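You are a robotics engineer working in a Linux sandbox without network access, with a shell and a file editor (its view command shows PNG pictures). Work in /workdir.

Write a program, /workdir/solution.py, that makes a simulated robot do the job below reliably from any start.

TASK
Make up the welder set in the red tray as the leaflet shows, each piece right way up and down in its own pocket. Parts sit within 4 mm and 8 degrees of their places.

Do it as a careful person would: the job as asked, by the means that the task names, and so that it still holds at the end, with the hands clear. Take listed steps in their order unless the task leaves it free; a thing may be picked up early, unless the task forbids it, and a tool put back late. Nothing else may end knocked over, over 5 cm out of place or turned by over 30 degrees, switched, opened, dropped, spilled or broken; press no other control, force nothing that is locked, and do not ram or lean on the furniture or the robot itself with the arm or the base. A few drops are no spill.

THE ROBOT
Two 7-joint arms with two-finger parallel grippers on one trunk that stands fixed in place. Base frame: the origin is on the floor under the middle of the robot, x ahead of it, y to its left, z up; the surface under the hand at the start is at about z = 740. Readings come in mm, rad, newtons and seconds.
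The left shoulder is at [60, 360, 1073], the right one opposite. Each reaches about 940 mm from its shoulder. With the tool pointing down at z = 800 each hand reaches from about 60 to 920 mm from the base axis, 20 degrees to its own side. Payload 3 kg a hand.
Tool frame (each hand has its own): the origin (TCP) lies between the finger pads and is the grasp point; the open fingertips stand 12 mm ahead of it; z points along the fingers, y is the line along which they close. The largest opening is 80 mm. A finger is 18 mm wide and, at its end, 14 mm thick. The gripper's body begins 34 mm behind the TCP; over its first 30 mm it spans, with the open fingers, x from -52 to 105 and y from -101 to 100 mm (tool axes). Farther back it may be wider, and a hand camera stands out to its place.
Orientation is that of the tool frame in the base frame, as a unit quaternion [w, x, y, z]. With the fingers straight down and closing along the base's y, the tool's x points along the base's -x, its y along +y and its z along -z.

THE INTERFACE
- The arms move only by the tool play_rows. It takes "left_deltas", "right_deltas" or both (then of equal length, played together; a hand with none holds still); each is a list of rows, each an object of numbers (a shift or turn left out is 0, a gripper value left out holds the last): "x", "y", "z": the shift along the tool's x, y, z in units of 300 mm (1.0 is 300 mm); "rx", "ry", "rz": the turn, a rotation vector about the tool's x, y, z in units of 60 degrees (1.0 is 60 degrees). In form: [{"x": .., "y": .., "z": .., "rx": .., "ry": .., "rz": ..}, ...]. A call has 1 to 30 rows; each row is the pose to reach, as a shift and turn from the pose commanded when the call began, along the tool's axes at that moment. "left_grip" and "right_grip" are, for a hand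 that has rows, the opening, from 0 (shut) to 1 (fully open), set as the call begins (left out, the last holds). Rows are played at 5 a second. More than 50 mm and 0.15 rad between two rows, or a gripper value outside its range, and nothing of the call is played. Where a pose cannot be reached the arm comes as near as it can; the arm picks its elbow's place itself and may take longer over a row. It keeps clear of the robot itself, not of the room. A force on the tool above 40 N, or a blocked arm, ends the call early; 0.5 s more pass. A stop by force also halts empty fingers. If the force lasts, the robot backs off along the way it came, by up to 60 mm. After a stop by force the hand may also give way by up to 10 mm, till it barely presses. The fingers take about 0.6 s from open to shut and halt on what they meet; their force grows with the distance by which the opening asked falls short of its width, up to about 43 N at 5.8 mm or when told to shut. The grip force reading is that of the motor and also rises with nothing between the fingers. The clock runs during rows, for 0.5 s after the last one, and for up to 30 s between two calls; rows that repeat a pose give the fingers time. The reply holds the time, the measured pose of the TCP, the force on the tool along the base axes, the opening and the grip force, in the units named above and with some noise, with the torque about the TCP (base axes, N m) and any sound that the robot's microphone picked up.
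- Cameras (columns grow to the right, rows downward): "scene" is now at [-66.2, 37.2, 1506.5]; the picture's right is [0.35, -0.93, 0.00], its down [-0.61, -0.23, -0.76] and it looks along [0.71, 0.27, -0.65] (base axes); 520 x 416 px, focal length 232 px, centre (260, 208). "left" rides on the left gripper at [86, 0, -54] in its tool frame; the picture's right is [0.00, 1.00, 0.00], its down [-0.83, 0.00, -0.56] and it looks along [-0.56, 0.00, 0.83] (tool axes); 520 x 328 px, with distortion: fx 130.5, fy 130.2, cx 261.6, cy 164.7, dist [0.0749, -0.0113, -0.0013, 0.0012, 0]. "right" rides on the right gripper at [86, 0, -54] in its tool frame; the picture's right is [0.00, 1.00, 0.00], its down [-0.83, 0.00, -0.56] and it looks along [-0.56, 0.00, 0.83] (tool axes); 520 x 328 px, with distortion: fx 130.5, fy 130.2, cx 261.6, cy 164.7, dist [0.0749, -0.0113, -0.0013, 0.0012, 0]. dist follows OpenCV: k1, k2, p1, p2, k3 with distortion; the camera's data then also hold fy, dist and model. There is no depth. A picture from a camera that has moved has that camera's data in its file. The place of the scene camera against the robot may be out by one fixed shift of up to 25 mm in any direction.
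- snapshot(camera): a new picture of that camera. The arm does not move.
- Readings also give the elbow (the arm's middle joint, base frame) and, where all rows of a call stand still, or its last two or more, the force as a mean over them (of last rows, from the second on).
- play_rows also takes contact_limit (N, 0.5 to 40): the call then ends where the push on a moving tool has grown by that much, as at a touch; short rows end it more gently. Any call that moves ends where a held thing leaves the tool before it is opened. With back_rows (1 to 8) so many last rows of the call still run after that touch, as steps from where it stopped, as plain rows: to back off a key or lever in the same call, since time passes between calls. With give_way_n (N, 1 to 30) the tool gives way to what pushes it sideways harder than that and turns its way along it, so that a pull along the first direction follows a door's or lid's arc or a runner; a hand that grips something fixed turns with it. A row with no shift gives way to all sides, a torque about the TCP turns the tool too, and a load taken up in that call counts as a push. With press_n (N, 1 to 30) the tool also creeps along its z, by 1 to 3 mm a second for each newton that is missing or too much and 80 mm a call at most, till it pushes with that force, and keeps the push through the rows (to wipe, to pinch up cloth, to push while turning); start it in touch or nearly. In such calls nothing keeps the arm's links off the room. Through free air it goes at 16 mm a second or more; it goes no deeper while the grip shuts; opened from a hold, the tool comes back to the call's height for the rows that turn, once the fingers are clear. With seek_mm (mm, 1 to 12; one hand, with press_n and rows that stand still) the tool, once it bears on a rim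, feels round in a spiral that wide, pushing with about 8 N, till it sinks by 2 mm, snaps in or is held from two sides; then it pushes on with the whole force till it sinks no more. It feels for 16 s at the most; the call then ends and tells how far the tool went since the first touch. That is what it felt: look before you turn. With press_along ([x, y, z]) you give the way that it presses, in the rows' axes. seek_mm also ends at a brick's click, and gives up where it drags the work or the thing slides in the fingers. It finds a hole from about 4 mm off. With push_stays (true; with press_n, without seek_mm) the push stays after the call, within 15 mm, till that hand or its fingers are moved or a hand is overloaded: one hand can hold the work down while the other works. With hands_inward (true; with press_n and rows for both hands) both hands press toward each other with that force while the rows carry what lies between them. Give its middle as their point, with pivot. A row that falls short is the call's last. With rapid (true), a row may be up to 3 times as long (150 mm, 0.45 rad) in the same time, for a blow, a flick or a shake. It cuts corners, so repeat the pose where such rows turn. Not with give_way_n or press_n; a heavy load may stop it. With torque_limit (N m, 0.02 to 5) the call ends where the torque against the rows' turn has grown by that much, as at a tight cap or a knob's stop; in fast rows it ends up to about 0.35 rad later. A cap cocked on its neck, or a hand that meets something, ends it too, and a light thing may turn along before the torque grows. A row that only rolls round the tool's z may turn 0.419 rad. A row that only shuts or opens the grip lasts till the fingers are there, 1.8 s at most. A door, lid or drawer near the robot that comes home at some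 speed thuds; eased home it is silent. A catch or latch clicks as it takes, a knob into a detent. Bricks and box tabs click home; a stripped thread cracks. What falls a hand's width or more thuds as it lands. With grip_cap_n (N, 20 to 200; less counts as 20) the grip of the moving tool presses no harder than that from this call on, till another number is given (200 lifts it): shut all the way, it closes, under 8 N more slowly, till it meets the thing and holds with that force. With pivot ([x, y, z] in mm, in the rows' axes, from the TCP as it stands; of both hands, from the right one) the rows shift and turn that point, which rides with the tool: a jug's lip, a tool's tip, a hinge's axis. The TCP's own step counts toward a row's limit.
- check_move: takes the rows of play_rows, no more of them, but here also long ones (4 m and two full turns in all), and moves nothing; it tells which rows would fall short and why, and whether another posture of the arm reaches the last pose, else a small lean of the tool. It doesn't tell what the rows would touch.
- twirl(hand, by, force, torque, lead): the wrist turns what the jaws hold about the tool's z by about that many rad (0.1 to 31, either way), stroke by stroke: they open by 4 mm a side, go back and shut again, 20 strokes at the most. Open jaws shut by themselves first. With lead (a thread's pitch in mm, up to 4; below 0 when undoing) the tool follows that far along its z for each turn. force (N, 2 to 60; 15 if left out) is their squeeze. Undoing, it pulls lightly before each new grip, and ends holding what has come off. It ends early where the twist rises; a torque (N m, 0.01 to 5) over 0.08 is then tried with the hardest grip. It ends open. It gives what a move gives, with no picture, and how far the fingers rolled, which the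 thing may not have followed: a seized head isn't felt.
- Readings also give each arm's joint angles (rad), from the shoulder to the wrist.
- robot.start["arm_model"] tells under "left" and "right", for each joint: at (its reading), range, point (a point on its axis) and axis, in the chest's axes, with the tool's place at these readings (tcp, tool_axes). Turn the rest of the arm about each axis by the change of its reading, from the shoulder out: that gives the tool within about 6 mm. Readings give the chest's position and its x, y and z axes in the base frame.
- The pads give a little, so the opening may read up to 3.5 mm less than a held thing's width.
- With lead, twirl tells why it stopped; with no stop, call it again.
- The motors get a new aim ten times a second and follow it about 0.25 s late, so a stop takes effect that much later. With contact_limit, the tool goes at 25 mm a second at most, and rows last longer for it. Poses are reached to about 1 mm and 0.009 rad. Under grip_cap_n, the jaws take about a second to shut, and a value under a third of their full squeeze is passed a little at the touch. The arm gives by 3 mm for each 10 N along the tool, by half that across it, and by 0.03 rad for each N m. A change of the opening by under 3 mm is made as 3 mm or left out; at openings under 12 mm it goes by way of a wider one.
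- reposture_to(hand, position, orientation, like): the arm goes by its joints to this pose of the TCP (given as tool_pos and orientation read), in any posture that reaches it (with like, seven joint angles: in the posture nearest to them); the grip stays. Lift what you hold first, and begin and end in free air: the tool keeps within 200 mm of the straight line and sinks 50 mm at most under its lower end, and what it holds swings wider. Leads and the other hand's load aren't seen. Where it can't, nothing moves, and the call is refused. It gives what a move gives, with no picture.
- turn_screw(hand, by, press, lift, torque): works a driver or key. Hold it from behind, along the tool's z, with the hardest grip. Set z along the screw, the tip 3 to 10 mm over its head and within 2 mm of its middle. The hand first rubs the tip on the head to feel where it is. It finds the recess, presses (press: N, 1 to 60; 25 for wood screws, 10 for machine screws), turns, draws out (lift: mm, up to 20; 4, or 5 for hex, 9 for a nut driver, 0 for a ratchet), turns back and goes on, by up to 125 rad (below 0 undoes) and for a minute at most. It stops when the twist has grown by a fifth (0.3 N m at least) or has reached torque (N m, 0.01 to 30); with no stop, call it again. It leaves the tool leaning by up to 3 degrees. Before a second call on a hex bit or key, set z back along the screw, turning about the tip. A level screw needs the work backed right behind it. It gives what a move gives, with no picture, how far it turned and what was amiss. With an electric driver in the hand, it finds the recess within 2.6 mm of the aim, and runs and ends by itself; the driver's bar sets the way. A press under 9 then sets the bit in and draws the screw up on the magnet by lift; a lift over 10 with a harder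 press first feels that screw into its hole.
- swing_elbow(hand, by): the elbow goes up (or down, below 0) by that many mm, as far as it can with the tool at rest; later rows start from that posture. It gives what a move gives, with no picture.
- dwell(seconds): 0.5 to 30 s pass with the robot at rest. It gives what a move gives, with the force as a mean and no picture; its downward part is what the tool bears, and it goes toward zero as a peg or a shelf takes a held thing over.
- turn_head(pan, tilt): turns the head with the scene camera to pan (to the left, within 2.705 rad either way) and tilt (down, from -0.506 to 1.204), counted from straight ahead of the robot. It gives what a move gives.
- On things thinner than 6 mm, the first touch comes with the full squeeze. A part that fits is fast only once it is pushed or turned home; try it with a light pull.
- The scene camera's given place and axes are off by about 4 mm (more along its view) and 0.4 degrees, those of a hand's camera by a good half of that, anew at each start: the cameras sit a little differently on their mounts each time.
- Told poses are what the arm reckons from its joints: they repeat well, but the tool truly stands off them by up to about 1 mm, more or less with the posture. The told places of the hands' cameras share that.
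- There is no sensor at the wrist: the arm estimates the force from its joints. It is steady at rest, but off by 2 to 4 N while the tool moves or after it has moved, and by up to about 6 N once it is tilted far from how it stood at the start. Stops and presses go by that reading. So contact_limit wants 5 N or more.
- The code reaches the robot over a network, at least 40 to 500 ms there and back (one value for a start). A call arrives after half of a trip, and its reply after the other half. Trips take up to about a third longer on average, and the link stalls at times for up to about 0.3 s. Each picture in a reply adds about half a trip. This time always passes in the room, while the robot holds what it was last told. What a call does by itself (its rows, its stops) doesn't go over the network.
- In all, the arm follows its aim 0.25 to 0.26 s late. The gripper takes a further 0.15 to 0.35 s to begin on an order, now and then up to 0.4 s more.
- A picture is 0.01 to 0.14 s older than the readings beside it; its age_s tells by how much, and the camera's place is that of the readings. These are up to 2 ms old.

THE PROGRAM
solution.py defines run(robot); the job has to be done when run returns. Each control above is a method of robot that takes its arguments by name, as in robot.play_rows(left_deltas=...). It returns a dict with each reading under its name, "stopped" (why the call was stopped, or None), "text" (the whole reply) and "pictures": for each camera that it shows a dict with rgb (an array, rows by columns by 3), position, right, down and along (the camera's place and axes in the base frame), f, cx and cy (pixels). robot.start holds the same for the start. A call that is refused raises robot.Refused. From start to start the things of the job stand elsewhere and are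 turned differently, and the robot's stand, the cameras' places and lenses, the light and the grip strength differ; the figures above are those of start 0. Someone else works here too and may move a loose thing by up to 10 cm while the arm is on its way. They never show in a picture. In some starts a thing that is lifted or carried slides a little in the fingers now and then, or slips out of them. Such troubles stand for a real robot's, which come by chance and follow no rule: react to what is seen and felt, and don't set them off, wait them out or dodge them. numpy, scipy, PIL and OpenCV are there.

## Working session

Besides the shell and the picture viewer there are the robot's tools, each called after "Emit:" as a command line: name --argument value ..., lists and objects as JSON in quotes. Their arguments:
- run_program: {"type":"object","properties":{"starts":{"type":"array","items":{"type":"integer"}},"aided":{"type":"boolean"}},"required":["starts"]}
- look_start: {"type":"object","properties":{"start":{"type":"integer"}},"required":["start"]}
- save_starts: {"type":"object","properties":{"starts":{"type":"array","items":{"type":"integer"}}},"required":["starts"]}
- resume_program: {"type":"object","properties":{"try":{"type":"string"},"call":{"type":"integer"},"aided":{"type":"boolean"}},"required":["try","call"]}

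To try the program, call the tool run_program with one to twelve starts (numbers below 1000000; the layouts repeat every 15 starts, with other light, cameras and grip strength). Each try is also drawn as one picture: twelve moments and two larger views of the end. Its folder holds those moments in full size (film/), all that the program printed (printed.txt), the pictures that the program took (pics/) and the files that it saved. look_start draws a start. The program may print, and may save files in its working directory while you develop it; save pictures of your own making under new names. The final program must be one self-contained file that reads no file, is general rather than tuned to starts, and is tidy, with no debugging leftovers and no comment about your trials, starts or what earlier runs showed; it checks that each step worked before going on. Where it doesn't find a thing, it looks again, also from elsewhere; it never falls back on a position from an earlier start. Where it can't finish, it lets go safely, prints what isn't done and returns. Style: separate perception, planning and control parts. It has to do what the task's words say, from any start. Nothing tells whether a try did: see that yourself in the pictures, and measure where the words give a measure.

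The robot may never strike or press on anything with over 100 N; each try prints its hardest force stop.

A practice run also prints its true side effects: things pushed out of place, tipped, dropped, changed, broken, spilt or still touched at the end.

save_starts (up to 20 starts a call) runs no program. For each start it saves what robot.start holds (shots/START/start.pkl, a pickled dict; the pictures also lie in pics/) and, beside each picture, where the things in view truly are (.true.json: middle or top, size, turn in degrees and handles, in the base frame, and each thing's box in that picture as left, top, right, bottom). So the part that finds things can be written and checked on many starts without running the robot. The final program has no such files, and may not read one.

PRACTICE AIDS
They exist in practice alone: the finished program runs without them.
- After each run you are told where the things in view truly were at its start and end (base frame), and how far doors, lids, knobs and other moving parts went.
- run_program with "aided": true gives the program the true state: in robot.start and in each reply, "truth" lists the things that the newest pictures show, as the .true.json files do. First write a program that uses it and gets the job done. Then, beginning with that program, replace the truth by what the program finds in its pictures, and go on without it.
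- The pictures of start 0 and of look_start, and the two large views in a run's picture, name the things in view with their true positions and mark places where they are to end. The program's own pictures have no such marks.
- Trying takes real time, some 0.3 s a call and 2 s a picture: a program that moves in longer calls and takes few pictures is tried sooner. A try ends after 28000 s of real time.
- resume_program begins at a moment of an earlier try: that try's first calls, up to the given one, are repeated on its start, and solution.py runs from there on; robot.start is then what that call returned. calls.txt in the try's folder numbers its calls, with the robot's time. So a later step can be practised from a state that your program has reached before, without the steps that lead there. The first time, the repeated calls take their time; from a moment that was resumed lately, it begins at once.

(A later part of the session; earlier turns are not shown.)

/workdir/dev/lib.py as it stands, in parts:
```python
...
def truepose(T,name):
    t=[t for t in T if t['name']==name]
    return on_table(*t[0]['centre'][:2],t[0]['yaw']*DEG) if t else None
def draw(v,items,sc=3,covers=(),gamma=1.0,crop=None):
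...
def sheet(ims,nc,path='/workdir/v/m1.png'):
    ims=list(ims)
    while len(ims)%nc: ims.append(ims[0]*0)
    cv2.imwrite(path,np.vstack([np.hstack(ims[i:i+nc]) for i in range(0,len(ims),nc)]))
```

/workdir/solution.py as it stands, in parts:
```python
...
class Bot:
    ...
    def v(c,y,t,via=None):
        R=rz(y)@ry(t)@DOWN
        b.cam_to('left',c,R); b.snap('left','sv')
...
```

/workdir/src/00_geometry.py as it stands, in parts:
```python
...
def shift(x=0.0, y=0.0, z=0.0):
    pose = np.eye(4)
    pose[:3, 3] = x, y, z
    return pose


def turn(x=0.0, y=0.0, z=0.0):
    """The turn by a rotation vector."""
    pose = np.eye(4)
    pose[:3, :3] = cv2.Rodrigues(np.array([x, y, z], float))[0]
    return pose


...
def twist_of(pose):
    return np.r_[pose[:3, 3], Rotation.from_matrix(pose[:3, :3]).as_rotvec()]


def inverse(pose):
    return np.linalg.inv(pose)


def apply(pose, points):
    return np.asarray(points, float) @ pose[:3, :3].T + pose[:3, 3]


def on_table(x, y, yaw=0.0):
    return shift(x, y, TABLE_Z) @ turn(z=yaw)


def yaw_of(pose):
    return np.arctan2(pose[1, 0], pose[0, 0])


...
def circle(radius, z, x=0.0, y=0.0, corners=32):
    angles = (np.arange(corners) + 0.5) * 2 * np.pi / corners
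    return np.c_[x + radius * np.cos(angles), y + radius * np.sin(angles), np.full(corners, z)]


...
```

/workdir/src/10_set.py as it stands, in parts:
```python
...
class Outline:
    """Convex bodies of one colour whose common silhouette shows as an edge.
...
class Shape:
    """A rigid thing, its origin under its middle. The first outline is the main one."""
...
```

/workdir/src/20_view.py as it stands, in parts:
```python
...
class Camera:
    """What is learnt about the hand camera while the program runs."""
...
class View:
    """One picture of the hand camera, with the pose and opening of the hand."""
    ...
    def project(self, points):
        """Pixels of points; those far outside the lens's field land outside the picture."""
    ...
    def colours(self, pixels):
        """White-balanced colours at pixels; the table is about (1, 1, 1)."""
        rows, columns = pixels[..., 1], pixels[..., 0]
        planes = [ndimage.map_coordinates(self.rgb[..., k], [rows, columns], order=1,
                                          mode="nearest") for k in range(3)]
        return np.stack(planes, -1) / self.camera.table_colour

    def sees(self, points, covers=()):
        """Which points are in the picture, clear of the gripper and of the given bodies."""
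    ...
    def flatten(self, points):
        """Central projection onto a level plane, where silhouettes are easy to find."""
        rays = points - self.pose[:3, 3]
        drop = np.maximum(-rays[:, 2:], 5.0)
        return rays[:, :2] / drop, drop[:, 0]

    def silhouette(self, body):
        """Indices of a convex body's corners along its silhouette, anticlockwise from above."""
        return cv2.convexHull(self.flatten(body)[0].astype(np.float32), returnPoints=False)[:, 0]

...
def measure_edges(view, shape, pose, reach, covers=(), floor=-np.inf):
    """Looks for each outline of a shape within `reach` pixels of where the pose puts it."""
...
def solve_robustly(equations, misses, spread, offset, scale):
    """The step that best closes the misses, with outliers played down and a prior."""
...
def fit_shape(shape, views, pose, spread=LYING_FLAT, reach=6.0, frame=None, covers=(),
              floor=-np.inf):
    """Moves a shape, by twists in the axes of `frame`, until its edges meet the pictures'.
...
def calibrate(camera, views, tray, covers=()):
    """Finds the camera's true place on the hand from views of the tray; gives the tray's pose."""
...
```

View /workdir/v/m.png

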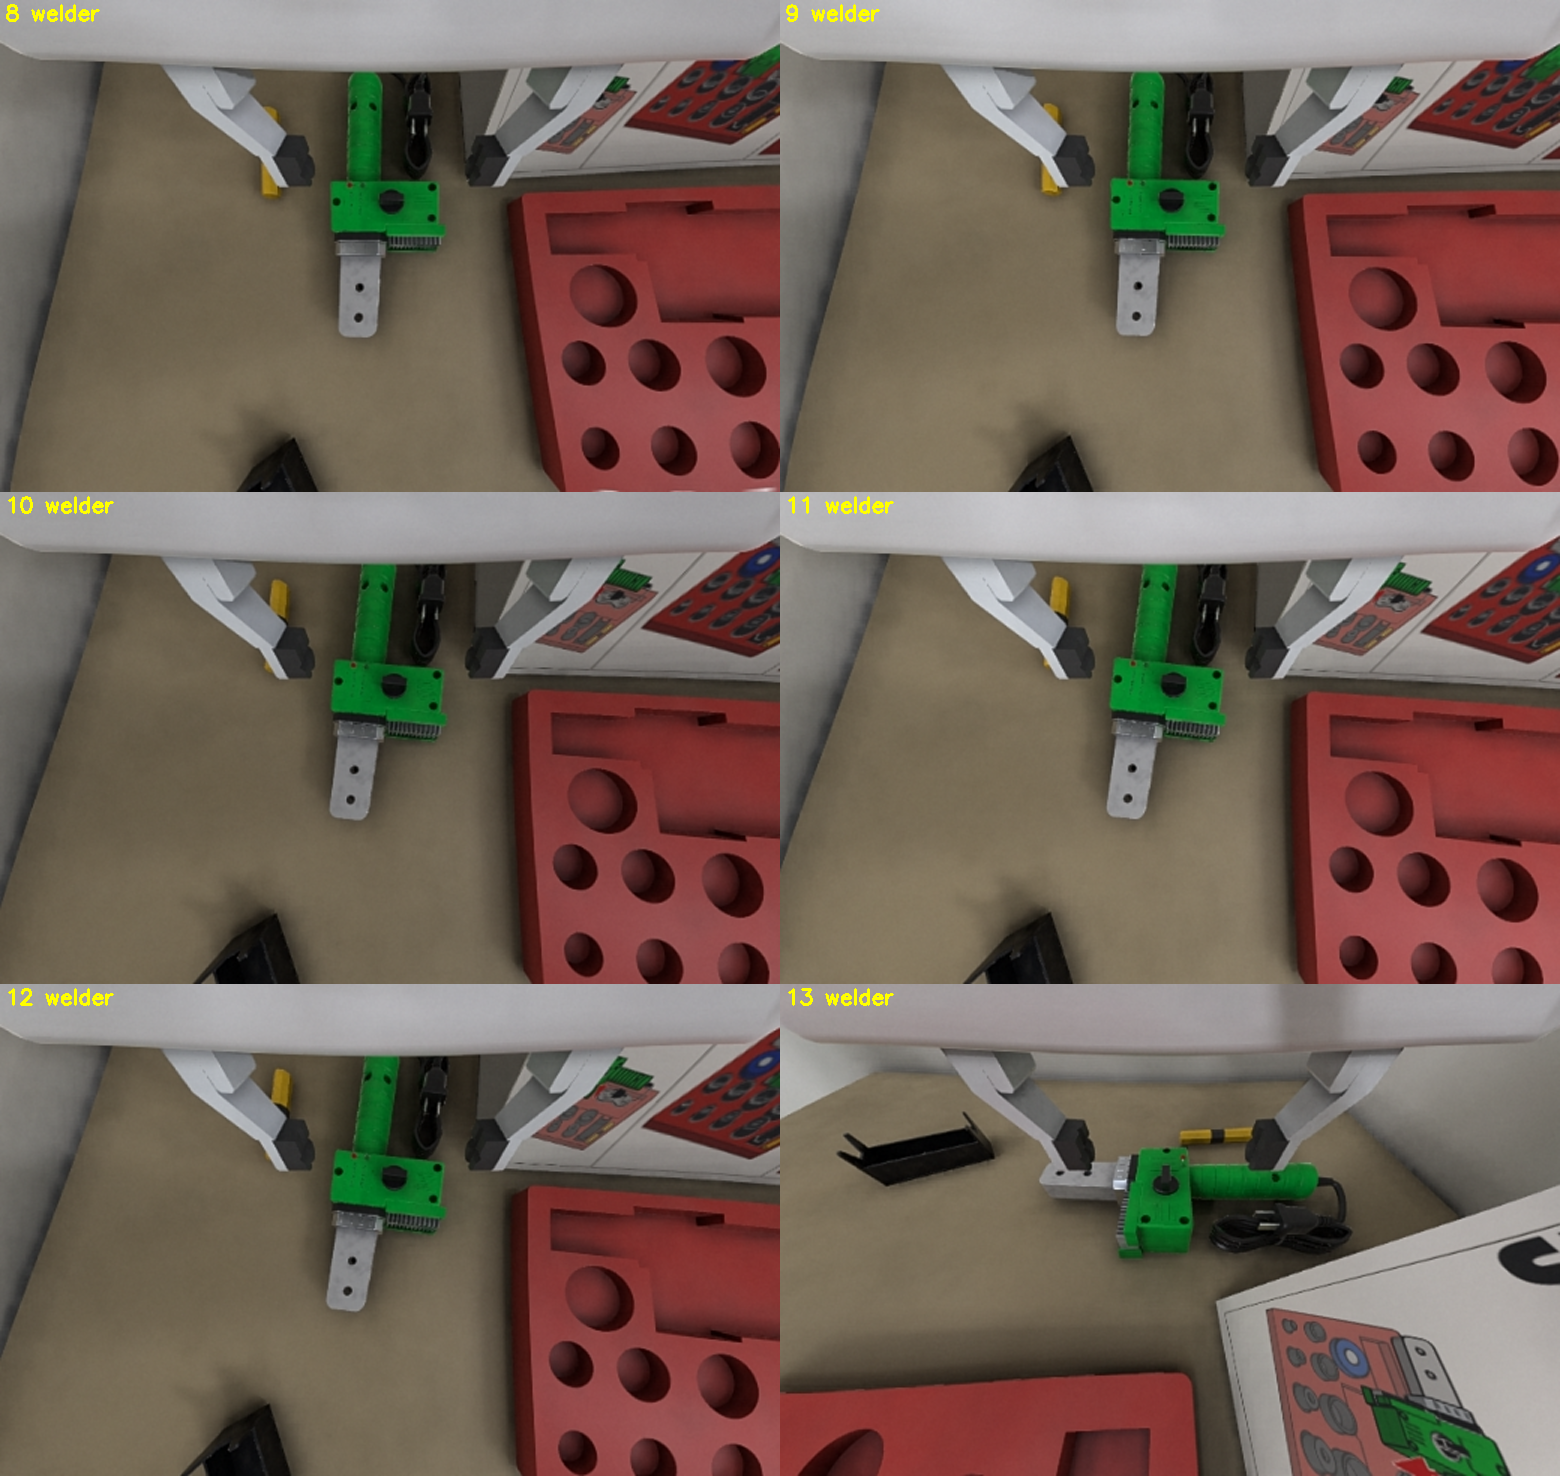

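```bash
cd /workdir && python3 - <<'E'
import pickle,numpy as np
S=pickle.load(open('dev/survey.pkl','rb'))
for s in sorted(S):
    T=S[s][1]; o=[]
    for n in ('moulded set tray','leaflet','tested pipe welder','welder stand','wax marker','round tape measure'):
        for t in T:
            if t['name']==n and (n!='leaflet' or t['centre'][1]>100): o.append(f"{n.split()[-1][:6]} {t['centre'][0]:.0f},{t['centre'][1]:.0f},{t['yaw']:.0f}")
    print(s,' | '.join(o))
    print('     ',' '.join(f"{t['name'].split()[0][:9]}-{t['name'].split()[2][:2]} {t['centre'][0]:.0f},{t['centre'][1]:.0f};" for t in T if t['name'].endswith('die')))
st=pickle.load(open('shots/0/start.pkl','rb'))
print(st.keys()); print(st['arm_model']['left'])
E
cat runs/007_start0/calls.txt | head -5 | cut -c1-400
```

```text
0 tray 610,371,-89 | leafle 859,373,-88 | welder 743,669,-1 | stand 456,745,-58 | marker 785,796,-86 | measur 350,475,-47
      twenty-so 726,-5; twenty-sp 435,377; twenty-fi-so 528,54; twenty-fi-sp 817,91; thirty-tw-so 666,155; thirty-tw-sp 433,227; forty-so 447,108; forty-sp 499,-17;
1 tray 627,384,-88 | leafle 878,426,-89 | welder 615,663,1 | stand 627,820,-165 | marker 454,884,71 | measur 315,543,-56
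      twenty-so 385,115; twenty-sp 682,157; twenty-fi-so 414,505; twenty-fi-sp 753,109; thirty-tw-so 425,326; thirty-tw-sp 594,94; forty-so 380,241; forty-sp 879,110;
2 tray 485,498,-167 | leafle 834,503,-90 | welder 565,778,-11 | stand 551,963,-42 | marker 675,928,-3 | measur 303,781,58
      twenty-so 471,162; twenty-sp 520,276; twenty-fi-so 377,85; twenty-fi-sp 672,106; thirty-tw-so 369,177; thirty-tw-sp 596,255; forty-so 692,188; forty-sp 562,120;
3 tray 616,384,-84 | leafle 877,377,-91 | welder 620,630,0 | stand 570,756,-18 | marker 657,858,-76 | measur 403,485,62
      twenty-so 624,127; twenty-sp 770,7; twenty-fi-so 435,144; twenty-fi-sp 687,117; thirty-tw-so 679,41; thirty-tw-sp 347,116; forty-so 517,94; forty-sp 541,-17;
4 tray 604,359,-100 | leafle 870,385,-90 | welder 543,628,2 | stand 645,780,-69 | marker 680,857,96 | measur 487,841,87
      twenty-so 806,93; twenty-sp 402,218; twenty-fi-so 402,61; twenty-fi-sp 744,56; thirty-tw-so 590,92; thirty-tw-sp 585,-3; forty-so 305,344; forty-sp 496,52;
5 tray 619,361,-84 | leafle 874,370,-90 | welder 609,631,7 | stand 576,778,-28 | marker 712,787,151 | measur 382,577,118
      twenty-so 584,94; twenty-sp 415,227; twenty-fi-so 355,313; twenty-fi-sp 833,76; thirty-tw-so 600,27; thirty-tw-sp 452,71; forty-so 694,141; forty-sp 710,67;
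6 tray 485,375,161 | leafle 844,360,-90 | welder 548,665,1 | stand 811,759,-152 | marker 696,791,0 | measur 566,796,96
      twenty-so 401,129; twenty-sp 659,-18; twenty-fi-so 369,45; twenty-fi-sp 769,96; thirty-tw-so 756,-35; thirty-tw-sp 515,146; forty-so 531,69; forty-sp 701,97;
7 tray 540,411,-170 | leafle 861,350,-92 | welder 711,773,-101 | stand 293,671,-21 | marker 425,738,-120 | measur 291,510,-165
      twenty-so 555,134; twenty-sp 613,36; twenty-fi-so 625,151; twenty-fi-sp 347,152; thirty-tw-so 715,-11; thirty-tw-sp 519,-46; forty-so 865,62; forty-sp 552,215;
8 tray 654,424,-87 | leafle 924,420,-90 | welder 647,668,2 | stand 630,866,91 | marker 866,724,-87 | measur 348,603,48
      twenty-so 720,112; twenty-sp 705,15; twenty-fi-so 574,88; twenty-fi-sp 853,113; thirty-tw-so 565,177; thirty-tw-sp 646,148; forty-so 372,294; forty-sp 784,157;
9 tray 600,412,-92 | leafle 868,415,-91 | welder 607,655,-3 | stand 573,846,14 | marker 762,827,-51 | measur 309,489,-94
      twenty-so 707,198; twenty-sp 809,73; twenty-fi-so 677,135; twenty-fi-sp 518,107; thirty-tw-so 323,52; thirty-tw-sp 427,62; forty-so 404,261; forty-sp 573,198;
10 tray 627,347,-93 | leafle 875,398,-91 | welder 606,600,1 | stand 799,705,-77 | marker 495,733,-28 | measur 400,614,-8
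      twenty-so 294,96; twenty-sp 495,17; twenty-fi-so 410,102; twenty-fi-sp 424,208; thirty-tw-so 681,115; thirty-tw-sp 537,76; forty-so 853,18; forty-sp 622,5;
11 tray 627,346,-93 | leafle 879,359,-90 | welder 598,619,-179 | stand 520,829,17 | marker 781,809,4 | measur 398,445,-149
      twenty-so 664,116; twenty-sp 351,151; twenty-fi-so 520,39; twenty-fi-sp 775,108; thirty-tw-so 780,-11; thirty-tw-sp 448,194; forty-so 533,-43; forty-sp 411,105;
12 tray 620,366,-93 | leafle 874,380,-91 | welder 599,640,1 | stand 672,866,-93 | marker 774,798,-147 | measur 607,788,32
      twenty-so 806,70; twenty-sp 423,186; twenty-fi-so 452,16; twenty-fi-sp 694,2; thirty-tw-so 316,279; thirty-tw-sp 481,156; forty-so 702,112; forty-sp 597,104;
13 tray 555,380,-86 | leafle 879,343,-90 | welder 620,630,0 | stand 533,798,163 | marker 666,768,36 | measur 401,647,126
      twenty-so 719,-38; twenty-sp 329,269; twenty-fi-so 678,150; twenty-fi-sp 599,-27; thirty-tw-so 653,46; thirty-tw-sp 448,63; forty-so 443,-24; forty-sp 527,93;
14 tray 577,388,-91 | leafle 849,372,-84 | welder 731,684,177 | stand 827,784,-89 | marker 563,785,75 | measur 397,709,142
      twenty-so 660,89; twenty-sp 710,9; twenty-fi-so 585,135; twenty-fi-sp 516,186; thirty-tw-so 809,56; thirty-tw-sp 631,24; forty-so 328,331; forty-sp 734,96;
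dict_keys(['stopped', 'text', 'clock', 'left_tool_pos', 'left_orientation', 'left_contact_force', 'left_moment', 'left_opening', 'left_finger_force', 'left_joint angles', 'left_elbow', 'right_tool_pos', 'right_orientation', 'right_contact_force', 'right_moment', 'right_opening', 'right_finger_force', 'right_joint angles', 'right_elbow', 'chest position', 'chest axes', 'head pan, tilt', 'pictures', 'arm_model'])
{'at': [-0.23003, -0.61244, 0.03176, 2.86164, 0.02531, 0.89221, -0.22009], 'range': [[-2.86234, 2.86234], [-1.72788, 1.72788], [-2.86234, 2.86234], [0.10472, 3.03687], [-2.86234, 2.86234], [-0.57596, 3.12414], [-3.64774, 2.07694]], 'point': [[60.0, 360.0, 0.0], [60.0, 360.0, 0.0], [-116.9, 318.6, 258.6], [-50.6, 331.4, 306.0], [292.2, 405.6, 129.2], [292.2, 405.6, 129.2], [378.1, 424.7, 22.2]], 'axis': [[0.0, 0.0, -1.0], [-0.228, 0.9737, 0.0], [0.5597, 0.131, -0.8183], [-0.2026, 0.9791, 0.0182], [-0.7599, -0.1689, 0.6277], [-0.2182, 0.9759, -0.0015], [-0.0004, 0.0015, 1.0]], 'slides': [False, False, False, False, False, False, False], 'tcp': [378.2, 424.5, -77.8], 'tool_axes': [[-1.0, 0.0001, -0.0004], [0.0001, 1.0, -0.0015], [0.0004, -0.0015, -1.0]]}
1 3.1 s play_rows
2 5.8 s play_rows
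3 6.2 s snapshot
4 9.9 s play_rows
5 10.3 s snapshot
```

```bash
cd /workdir && cat > dev/base2.py <<'E'
import pickle
np.set_printoptions(precision=2,suppress=True,linewidth=200)
DOWN=np.diag([-1.,1,-1,1])
def hand(p,h,l=0.0): return shift(*p)@turn(z=h*DEG)@turn(y=l*DEG)@DOWN
WORD={20:'twenty',25:'twenty-five',32:'thirty-two',40:'forty'}
def truename(p):
    if p.kind=='die':
        n,_,k,_=p.name.split(); return f'{WORD[int(n)]} millimetre {k} die'
    return {'tape':'round tape measure','marker':'wax marker','stand':'welder stand','welder':'tested pipe welder'}[p.kind]
class Bot:
    def __init__(s,robot):
        s.r=robot; s.last=robot.start; s.log=[]; s.cam=Camera(); s.truth={}; s.note(robot.start)
    def note(s,r):
        for t in r.get('truth',[]):
            if t['name']!='leaflet' or t['centre'][1]>100: s.truth[t['name']]=t
    def true(s,name):
        t=s.truth[name]; return on_table(*t['centre'][:2],t['yaw']*DEG)
    def pose(s,h='left'):
        q=s.last[h+'_orientation']; P=shift(*s.last[h+'_tool_pos']); P[:3,:3]=Rotation.from_quat([q[1],q[2],q[3],q[0]]).as_matrix(); return P
    def rows(s,tws,h='left',grip=None,**kw):
        a={h+'_deltas':[dict(zip(['x','y','z','rx','ry','rz'],map(float,np.r_[t[:3]/300,t[3:]/(np.pi/3)]))) for t in tws]}
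        if grip is not None: a[h+'_grip']=grip/80
        s.last=s.r.play_rows(**a,**kw)
        if s.last['stopped']: print('   STOP',s.last['stopped'])
        return s.last
    def move(s,P,h='left',grip=None,step_=45,astep=0.14,quiet=False,**kw):
        while True:
            t=twist_of(inverse(s.pose(h))@P)
            n=max(1,int(np.ceil(max(np.linalg.norm(t[:3])/step_,np.linalg.norm(t[3:])/astep))))
            s.rows([t*k/n for k in range(1,min(n,30)+1)],h,grip,**kw)
            if n<=30 or s.last['stopped']: break
        Q=s.pose(h); e=twist_of(inverse(P)@Q)
        if not quiet: print(f'{s.last["clock"]:.1f} to',P[:3,3],'err',Q[:3,3]-P[:3,3],e[3:]/DEG,'F',s.last[h+'_contact_force'],s.last[h+'_opening'])
    def grip(s,o,**kw):
        s.rows([np.zeros(6)],grip=o,**kw); print(f'{s.last["clock"]:.1f} grip',o,s.last['left_opening'],s.last['left_finger_force'],s.last['left_contact_force'],s.last['left_moment'])
    def snap(s,tag=''):
        r=s.r.snapshot(camera='left'); s.note(r); p=r['pictures']['left']
        s.log.append(dict(tag=tag,pic=p,tool=s.pose(),opening=s.last['left_opening'],truth=r.get('truth')))
        return View(p,s.cam,s.pose(),s.last['left_opening'])
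    def save(s): pickle.dump(dict(log=s.log,corr=s.cam.correction,table=s.cam.table_colour,truth=s.truth),open('log.pkl','wb'))
    def look(s,c,h,l,tag):
        P=hand([0,0,0],h,l); P[:3,3]=np.array(c)-P[:3,:3]@[86,0,-54]; s.move(P,quiet=True); return s.snap(tag)
    def survey(s):
        s.move(hand([350,-450,1100],0),'right',quiet=True)
        V=[s.look([420,740,1050],40,18,'sv'),s.look([440,380,1050],0,10,'sv'),s.look([420,60,1050],-40,18,'sv')]
        s.move(hand([560,120,1060],-110),quiet=True)
        V+=[s.look([760,60,1100],-200,15,'sv'),s.look([720,400,1100],-180,10,'sv'),s.look([720,760,1100],-150,15,'sv')]
        g=np.array([(x,y,740.) for x in range(300,850,10) for y in range(0,900,10)])
        s.cam.table_colour=np.median(np.vstack([v.colours(v.project(g[v.sees(g)])) for v in V]),axis=0)
        tray=fit_shape(TRAY,V,s.true('moulded set tray')).pose
        c=tray[:3,3]
        s.move(hand([c[0]-30,c[1],1060],-180),quiet=True)
        for h in (-180,-90,0):
            V.append(s.look([c[0]-20,c[1],900],h,0,'tray'))
        s.tray=calibrate(s.cam,V,tray); s.tray=calibrate(s.cam,V,s.tray)
        print('corr',twist_of(s.cam.correction)*[1,1,1,57.3,57.3,57.3],'tray',s.tray[:3,3],yaw_of(s.tray)/DEG)
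        s.V=V
E
cat > dev/e5.py <<'E'
def run(robot):
    b=Bot(robot); b.survey()
    try:
        for piece in [PIECES[i] for i in (11,10,9,8,7,4,3,0)]:
            c=b.true(truename(piece))[:3,3]
            rad=np.degrees(np.arctan2(c[1]-360,c[0]-60))
            if np.hypot(c[0]-60,c[1]-360)>740: continue
            P=b.pose(); b.move(shift(0,0,900-P[2,3])@P,quiet=True)
            big=piece.kind=='welder'
            hs=(60,0,-60,-120,-180) if piece.kind in('welder','stand','marker') else (0,-90)
            b.move(hand([c[0]-30,c[1],900],rad+hs[0]),quiet=True)
            for h in hs:
                h+=rad
                z=825 if big else 800 if piece.kind!='marker' else 775
                u=np.array([np.cos(h*DEG),np.sin(h*DEG),0])
                if big:
                    w=apply(b.true(truename(piece)),[-30,0,0]); c=w
                b.move(hand([c[0],c[1],z]+u*10,h),quiet=True); b.snap(piece.name)
                if h==hs[0]+rad or big:
                    b.move(hand([c[0],c[1],z]+u*75,h),quiet=True); b.snap(piece.name)
                    b.move(hand([c[0],c[1],z]+u*10,h),quiet=True)
    finally: b.save()
E
cat > dev/mk.sh <<'E'
#!/bin/bash
# dev/mk.sh files... : solution.py = src up to perception + given dev files
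cd /workdir; cat src/00*.py src/10*.py src/20*.py "$@" > solution.py
E
chmod +x dev/mk.sh; dev/mk.sh dev/base2.py dev/e5.py; python3 -c "import solution"
```

```text
(no output)
```

Emit:
run_program --starts '[13,3]' --aided true

```text
start 13: the program ran to its end; ended at 165 s after 114 calls; force stops 0; side effects: none; picture: runs/008_start13/film.png
truly, at the start (base frame, mm): moulded set tray middle [555.0, 380.0, 752.0], turned -86.0 degrees; twenty millimetre socket die middle [719.0, -38.0, 754.0], turned -110.0 degrees; twenty millimetre spigot die middle [329.0, 269.0, 755.0], turned 1.0 degrees; twenty-five millimetre socket die middle [678.0, 150.0, 755.0], turned -149.0 degrees; twenty-five millimetre spigot die middle [599.0, -27.0, 756.0], turned -67.0 degrees; thirty-two millimetre socket die middle [653.0, 46.0, 756.0], turned 163.0 degrees; thirty-two millimetre spigot die middle [448.0, 63.0, 757.0], turned -127.0 degrees; forty millimetre socket die middle [443.0, -24.0, 758.0], turned -87.0 degrees; forty millimetre spigot die middle [527.0, 93.0, 759.0], turned 41.0 degrees; tested pipe welder middle [620.0, 630.0, 768.0], turned 0.0 degrees; welder stand middle [533.0, 798.0, 759.0], turned 163.0 degrees; wax marker middle [666.0, 768.0, 748.0], turned 36.0 degrees; round tape measure middle [401.0, 647.0, 751.0], turned 126.0 degrees; ceramic spacer middle [500.0, -95.0, 752.0], turned -90.0 degrees; ceramic spacer middle [552.0, -95.0, 752.0], turned -90.0 degrees; short spacer middle [605.0, -80.0, 747.0], turned -90.0 degrees
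truly, at the end (base frame, mm): moulded set tray middle [555.0, 380.0, 752.0], turned -86.0 degrees; twenty millimetre socket die middle [719.0, -38.0, 754.0], turned -110.0 degrees; twenty millimetre spigot die middle [329.0, 269.0, 755.0], turned 1.0 degrees; twenty-five millimetre socket die middle [678.0, 150.0, 755.0], turned -149.0 degrees; twenty-five millimetre spigot die middle [599.0, -27.0, 756.0], turned -67.0 degrees; thirty-two millimetre socket die middle [653.0, 46.0, 756.0], turned 163.0 degrees; thirty-two millimetre spigot die middle [448.0, 63.0, 757.0], turned -127.0 degrees; forty millimetre socket die middle [443.0, -24.0, 758.0], turned -87.0 degrees; forty millimetre spigot die middle [527.0, 93.0, 759.0], turned 41.0 degrees; tested pipe welder middle [620.0, 630.0, 768.0], turned 0.0 degrees; welder stand middle [533.0, 798.0, 759.0], turned 163.0 degrees; wax marker middle [666.0, 768.0, 748.0], turned 36.0 degrees; round tape measure middle [401.0, 647.0, 751.0], turned 126.0 degrees; ceramic spacer middle [500.0, -95.0, 752.0], turned -90.0 degrees; ceramic spacer middle [552.0, -95.0, 752.0], turned -90.0 degrees; short spacer middle [605.0, -80.0, 747.0], turned -90.0 degrees
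corr [-0.18 -3.15 -1.38 -0.09  0.09  0.33] tray [554.61 379.1  738.84] -85.5865694323513

start 3: the program ran to its end; ended at 147 s after 99 calls; force stops 0; side effects: none; picture: runs/008_start3/film.png
truly, at the start (base frame, mm): moulded set tray middle [616.0, 384.0, 752.0], turned -84.0 degrees; twenty millimetre socket die middle [624.0, 127.0, 754.0], turned 46.0 degrees; twenty millimetre spigot die middle [770.0, 7.0, 755.0], turned 81.0 degrees; twenty-five millimetre socket die middle [435.0, 144.0, 755.0], turned 53.0 degrees; twenty-five millimetre spigot die middle [687.0, 117.0, 756.0], turned -83.0 degrees; thirty-two millimetre socket die middle [679.0, 41.0, 756.0], turned -166.0 degrees; thirty-two millimetre spigot die middle [347.0, 116.0, 757.0], turned 76.0 degrees; forty millimetre socket die middle [517.0, 94.0, 758.0], turned -157.0 degrees; forty millimetre spigot die middle [541.0, -17.0, 759.0], turned 48.0 degrees; tested pipe welder middle [620.0, 630.0, 768.0], turned 0.0 degrees; welder stand middle [570.0, 756.0, 759.0], turned -18.0 degrees; wax marker middle [657.0, 858.0, 748.0], turned -76.0 degrees; round tape measure middle [403.0, 485.0, 751.0], turned 62.0 degrees; ceramic spacer middle [552.0, -95.0, 752.0], turned -90.0 degrees; ceramic spacer middle [500.0, -95.0, 752.0], turned -90.0 degrees; short spacer middle [605.0, -80.0, 747.0], turned -90.0 degrees
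truly, at the end (base frame, mm): moulded set tray middle [616.0, 384.0, 752.0], turned -84.0 degrees; twenty millimetre socket die middle [624.0, 127.0, 754.0], turned 46.0 degrees; twenty millimetre spigot die middle [770.0, 7.0, 755.0], turned 81.0 degrees; twenty-five millimetre socket die middle [435.0, 144.0, 755.0], turned 53.0 degrees; twenty-five millimetre spigot die middle [687.0, 117.0, 756.0], turned -83.0 degrees; thirty-two millimetre socket die middle [679.0, 41.0, 756.0], turned -166.0 degrees; thirty-two millimetre spigot die middle [347.0, 116.0, 757.0], turned 76.0 degrees; forty millimetre socket die middle [517.0, 94.0, 758.0], turned -157.0 degrees; forty millimetre spigot die middle [541.0, -17.0, 759.0], turned 48.0 degrees; tested pipe welder middle [620.0, 630.0, 768.0], turned 0.0 degrees; round tape measure middle [403.0, 485.0, 751.0], turned 62.0 degrees; short spacer middle [605.0, -80.0, 747.0], turned -90.0 degrees; short spacer middle [657.0, -80.0, 747.0], turned -90.0 degrees; ceramic spacer middle [552.0, -95.0, 752.0], turned -90.0 degrees; ceramic spacer middle [500.0, -95.0, 752.0], turned -90.0 degrees; cartridge heater middle [675.0, -144.0, 776.0], turned -90.0 degrees
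corr [ 0.88 -1.07 -1.35  0.12 -0.03 -0.04] tray [614.62 384.33 740.03] -84.18735512659063
```

```bash
cd /workdir && cat >> dev/lib.py <<'E'
def loadrun(path):
    D=pickle.load(open(f'/workdir/runs/{path}/log.pkl','rb')); cam=Camera(); cam.correction=D['corr']; cam.table_colour=D['table']; cam.slack=1.0
    V=[]
    for l in D['log']:
        v=View(l['pic'],cam,l['tool'],l['opening']); v.raw=l['pic']['rgb']; v.tag=l['tag']; v.truth=l.get('truth'); V.append(v)
    return V,list(D['truth'].values()),cam
E
python3 - <<'E'
exec(open('/workdir/dev/lib.py').read())
for r in ('008_start13','008_start3'):
    V,T,cam=loadrun(r); print([v.tag for v in V])
V,T,cam=loadrun('008_start13')
W=[v for v in V if v.tag=='pipe welder']
p=PIECES[11]; po=truepose(T,truename(p))
sheet([draw(v,[],3,gamma=.7,crop=(po[:3,3]+[0,0,30],260,150)) for v in W[:8]],2)
E
```

```text
['sv', 'sv', 'sv', 'sv', 'sv', 'sv', 'tray', 'tray', 'tray', 'pipe welder', 'pipe welder', 'pipe welder', 'pipe welder', 'pipe welder', 'pipe welder', 'pipe welder', 'pipe welder', 'pipe welder', 'pipe welder', 'welder stand', 'welder stand', 'welder stand', 'welder stand', 'welder stand', 'welder stand', 'wax marker', 'wax marker', 'wax marker', 'wax marker', 'wax marker', 'wax marker', 'tape measure', 'tape measure', 'tape measure', '40 mm spigot die', '40 mm spigot die', '40 mm spigot die', '20 mm spigot die', '20 mm spigot die', '20 mm spigot die', '40 mm socket die', '40 mm socket die', '40 mm socket die']
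['sv', 'sv', 'sv', 'sv', 'sv', 'sv', 'tray', 'tray', 'tray', 'pipe welder', 'pipe welder', 'pipe welder', 'pipe welder', 'pipe welder', 'pipe welder', 'pipe welder', 'pipe welder', 'pipe welder', 'pipe welder', 'welder stand', 'welder stand', 'welder stand', 'welder stand', 'welder stand', 'welder stand', 'tape measure', 'tape measure', 'tape measure', '40 mm spigot die', '40 mm spigot die', '40 mm spigot die', '40 mm socket die', '40 mm socket die', '40 mm socket die', '20 mm socket die', '20 mm socket die', '20 mm socket die']
```

View /workdir/v/m1.png

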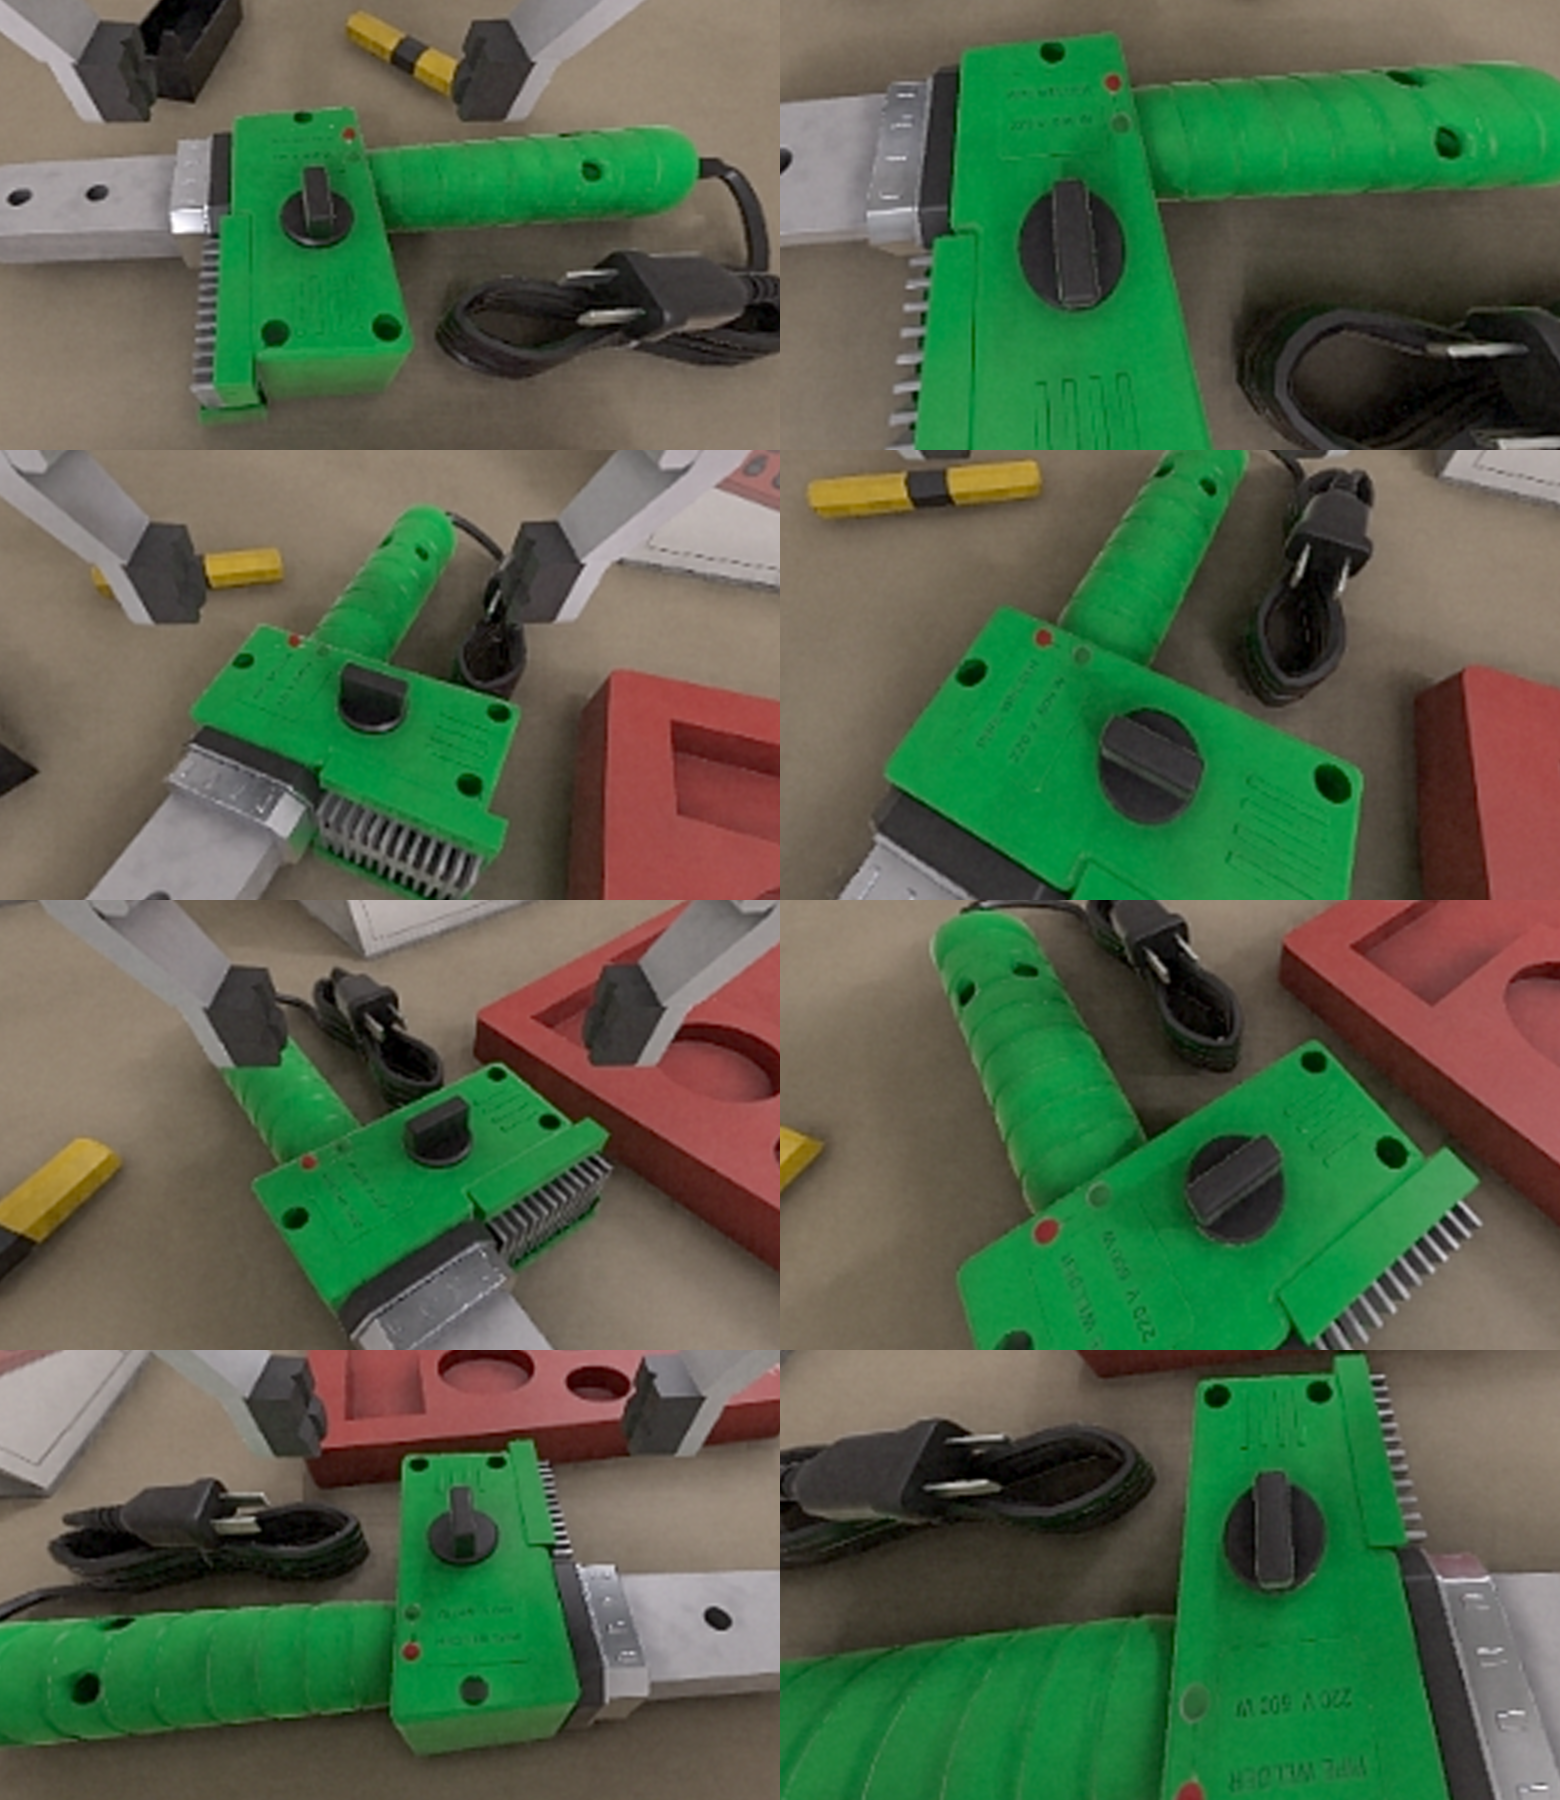

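```bash
cd /workdir && cat >> dev/lib.py <<'E'
def ortho(v,pose,z,xs,ys,sc=4,mask=True,gamma=.7):
    X,Y=np.meshgrid(np.arange(xs[0],xs[1],1/sc)+.5/sc,np.arange(ys[1],ys[0],-1/sc)-.5/sc)
    P=apply(pose,np.c_[X.ravel(),Y.ravel(),np.full(X.size,z)])
    px=v.project(P).astype(np.float32).reshape(*X.shape,2)
    im=cv2.remap((255*(v.raw[...,::-1]/255.)**gamma).astype(np.uint8),px[...,0],px[...,1],cv2.INTER_CUBIC)
    if mask: im[~v.sees(P).reshape(X.shape)]=0
    return im
def gridon(im,xs,ys,sc,st=10):
    im=im.copy()
    for x in range(int(np.ceil(xs[0]/st))*st,int(xs[1]),st):
        u=int((x-xs[0])*sc); im[:,u]=im[:,u]*.7+60; 
        if x%(2*st)==0: cv2.putText(im,str(x),(u+1,12),0,.4,(0,255,255),1)
    for y in range(int(np.ceil(ys[0]/st))*st+st*(ys[0]%st==0),int(ys[1]),st):
        u=int((ys[1]-y)*sc); im[u]=im[u]*.7+60
        if y%(2*st)==0: cv2.putText(im,str(y),(1,u-1),0,.4,(0,255,255),1)
    return im
E
python3 - <<'E'
exec(open('/workdir/dev/lib.py').read())
V,T,cam=loadrun('008_start13')
W=[v for v in V if v.tag=='pipe welder']
p=PIECES[11]; po=truepose(T,truename(p))
xs,ys=(-80,10),(-60,60)
# plane sweep for housing top
for name,xx,yy in (('screwA',(-36,-22),(38,52)),('screwB',(-20,-8),(-46,-34)),('screwC',(-48,-38),(-46,-34)),('led',(-16,-8),(20,38)),('bore1',(-111,-97),(14,28)),('bore2',(-136,-122),(14,28)),('knobtop',(-33,-25),(-14,10))):
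    res=[]
    for z in np.arange(25,60,.5):
        ims=[ortho(v,po,z,xx,yy,2).astype(float)[...,1].ravel() for v in W]
        ims=np.array([(i-i.mean())/i.std() for i in ims if i.min()>0])
        res.append((ims.mean(0).var() if len(ims) else 0,z,len(ims)))
    print(name,max(res))
sheet([gridon(ortho(v,po,41,xs,ys,4),xs,ys,4) for v in W[:8]],4)
E
```

```text
screwA (np.float64(0.9440885765097832), np.float64(41.0), 9)
screwB (np.float64(0.964769376765199), np.float64(41.0), 9)
screwC (np.float64(0.964680341445332), np.float64(41.0), 9)
led (np.float64(0.9130601238911024), np.float64(41.5), 9)
bore1 (np.float64(0.9481122593790483), np.float64(28.5), 7)
bore2 (np.float64(0.9398686334644021), np.float64(28.5), 7)
knobtop (np.float64(0.7328690058883526), np.float64(42.5), 7)
```

View /workdir/v/m1.png

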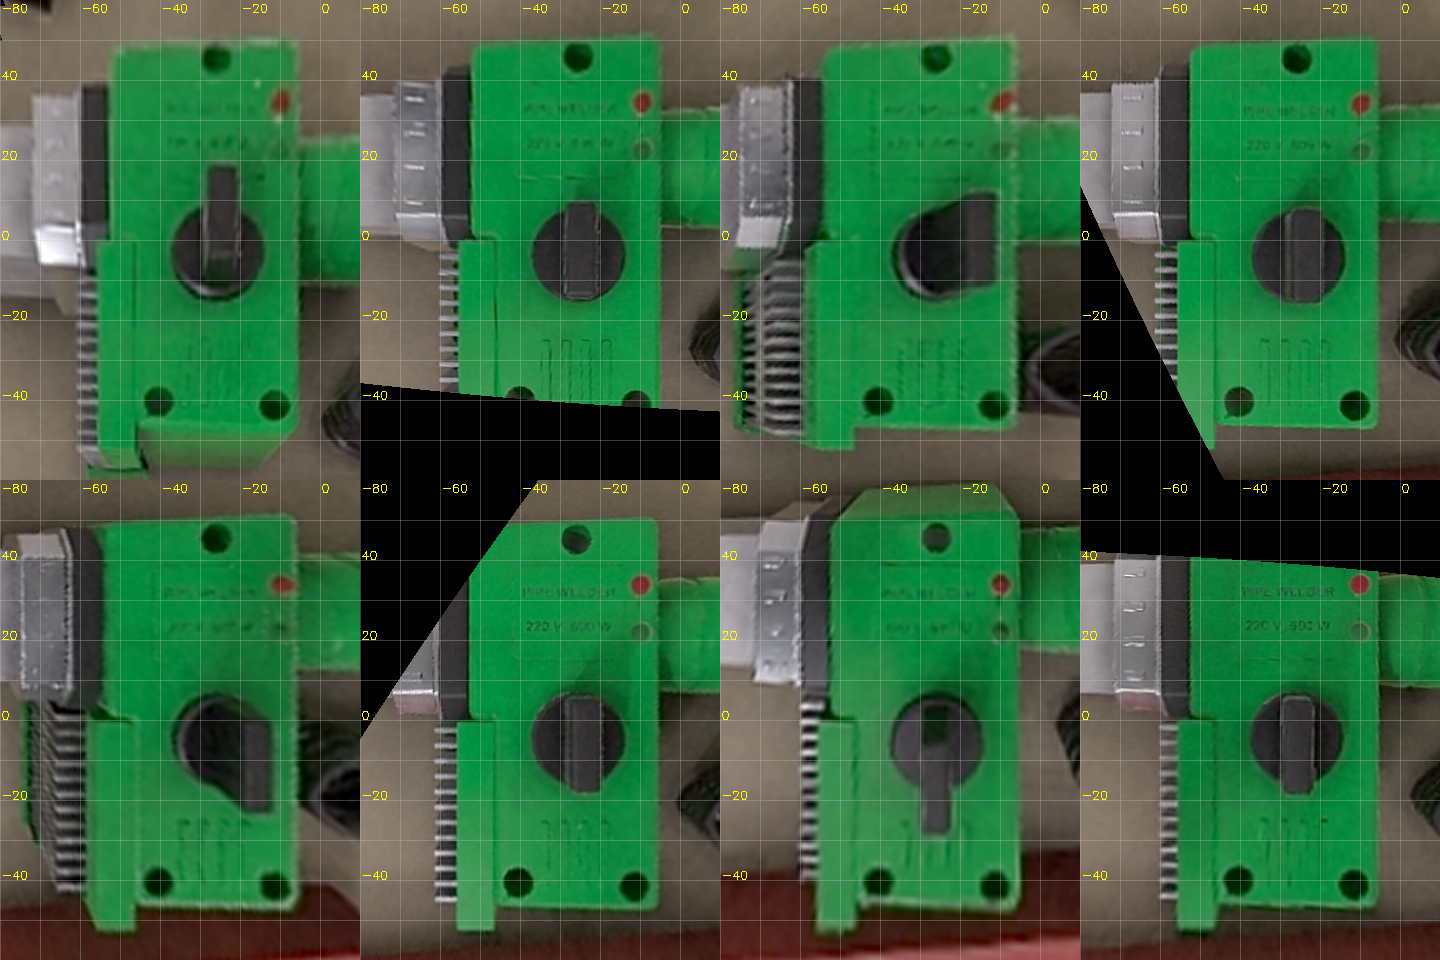

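```bash
cd /workdir && cat > dev/shapefit.py <<'E'
exec(open('/workdir/dev/lib.py').read())
from scipy.optimize import least_squares
def sdist(view,pts,body):
    corners=view.flatten(body)[0][view.silhouette(body)]
    sides=np.roll(corners,-1,axis=0)-corners
    n=sides[:,::-1]*(1,-1)/(np.linalg.norm(sides,axis=1)[:,None]+1e-12)
    flat,drop=view.flatten(pts)
    return (flat@n.T-np.sum(corners*n,axis=1)).max(axis=1)*drop
def shapefit(make,p0,sets,sig=3.0,spans=(4,3,2,2),posesig=(.7,.7,.3,.5),fixed=()):
    names=list(p0); x=np.array([p0[k] for k in names]+[0]*(4*len(sets)),float); x0=x.copy()
    sg=np.array([1e-3 if k in fixed else sig for k in names]+list(posesig)*len(sets))
    def un(x):
        return make(**dict(zip(names,x))),[po@shift(*x[len(names)+4*i:][:3])@turn(z=x[len(names)+4*i+3]*DEG) for i,(V,po) in enumerate(sets)]
    for span in spans:
        sh,pos=un(x); obs=[]
        for i,(V,_) in enumerate(sets):
            for v in V:
                for k,o in enumerate(sh.outlines):
                    e=measure_edges(v,Shape([o]),pos[i],float(span)); f=e.found
                    if f.sum()==0: continue
                    s=e.slopes[f]; q=e.points[f]+s*(e.misses[f]/np.sum(s*s,1))[:,None]
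                    obs.append((i,v,k,q,np.linalg.norm(s[:,:2],axis=1)))
        def res(x):
            sh,pos=un(x)
            return np.concatenate([np.min([sdist(v,q,apply(pos[i],b)) for b in sh.outlines[k].bodies],axis=0)*w for i,v,k,q,w in obs])
        for it in range(2):
            r=res(x); J=np.stack([(res(x+.05*e)-r)/.05 for e in np.eye(len(x))],1)
            x=x+solve_robustly(J*.3,-r*.3,sg,x-x0,span/5*.3)
    r=res(x)
    print({k:round(float(a),2) for k,a in zip(names,x)},'poses',x[len(names):].reshape(-1,4),'med',np.median(abs(r)).round(2),len(r))
    return un(x)
RUNS={r:loadrun(r) for r in ('008_start13','008_start3')}
TZ={'008_start13':-1.16,'008_start3':0.03}
def sets_for(piece):
    out=[]
    for r,(V,T,cam) in RUNS.items():
        W=[v for v in V if v.tag==piece.name]
        if W: out.append((W,shift(z=TZ[r])@truepose(T,truename(piece))))
    return out
E
cat > dev/sf1.py <<'E'
exec(open('/workdir/dev/shapefit.py').read())
def welder(top,x0,x1,ya,yb,yc,yd,fx0,fx1,fy,hr,hy,hx,hr2,bx,by,bw0,bw1,bt,cr,ax,ay,bx_,by_,cx,cy,sr,b1,b2,br,kx,ky,kr,kz,lo):
    housing=np.array([(x,y,z) for z in (lo,top) for x,y in ((x0,yd),(x1,yc),(x1,yb),(x0,ya))])
    foot=box((fx0,fx1),(fy,0),(lo,top))
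    handle=np.array([(x,y+hy,z+21) for r,x in ((hr,-7),(hr,hx-12),(hr2,hx-4),(hr2-6,hx)) for y,z,_ in circle(r,0,corners=16)])
    blade=np.array([(x,by+s*y,z) for z in (42-bt,bt) for s in (-1,1) for x,y in ((bx,bw0-cr),(bx+cr*.3,bw0-cr*.3),(bx+cr,bw0),(-74,bw1))])
    holes=[circle(sr,top,x,y,12) for x,y in ((ax,ay),(bx_,by_),(cx,cy))]+[circle(br,bt,x,by,12) for x in (b1,b2)]
    return Shape([Outline('green',[housing,foot,handle]),Outline('light',[blade]),Outline('hole',holes,UP),Outline('hole',[circle(kr,kz,kx,ky)],UP)])
p0=dict(top=42,x0=-52.3,x1=-6,ya=49,yb=51,yc=-47,yd=-46,fx0=-56,fx1=-46.5,fy=-52,hr=16,hy=21,hx=119,hr2=13,bx=-144.5,by=21,bw0=16.5,bw1=19,bt=29.5,cr=5,ax=-26,ay=45.5,bx_=-40.5,by_=-40.5,cx=-11.5,cy=-41.5,sr=3.5,b1=-129,b2=-104,br=3.5,kx=-25.5,ky=-4,kr=11.5,kz=43,lo=0)
S=sets_for(PIECES[11]); sh,pos=shapefit(welder,p0,S)
sheet([draw(v,[(sh,pos[0])],2,gamma=.7,crop=(pos[0][:3,3]+[-20,0,30],330,170)) for v in S[0][0][::2]]+[draw(v,[(sh,pos[1])],2,gamma=.7,crop=(pos[1][:3,3]+[-20,0,30],330,170)) for v in S[1][0][1:2]],2)
E
time python3 dev/sf1.py
```

```text
{'top': 41.86, 'x0': -53.0, 'x1': -5.86, 'ya': 49.1, 'yb': 51.49, 'yc': -47.06, 'yd': -46.15, 'fx0': -56.11, 'fx1': -46.87, 'fy': -52.35, 'hr': 17.29, 'hy': 24.39, 'hx': 120.0, 'hr2': 13.8, 'bx': -145.02, 'by': 24.15, 'bw0': 16.55, 'bw1': 18.44, 'bt': 29.95, 'cr': 6.56, 'ax': -26.37, 'ay': 45.7, 'bx_': -40.65, 'by_': -40.32, 'cx': -11.64, 'cy': -41.21, 'sr': 3.7, 'b1': -129.18, 'b2': -103.27, 'br': 3.97, 'kx': -26.1, 'ky': -4.02, 'kr': 11.6, 'kz': 43.11, 'lo': 0.32} poses [[ 0.42 -0.33  0.05 -0.17]
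 [-0.43  0.67  0.13 -0.18]] med 0.27 6505
real	0m5.732s
user	0m6.433s
sys	0m0.288s
```

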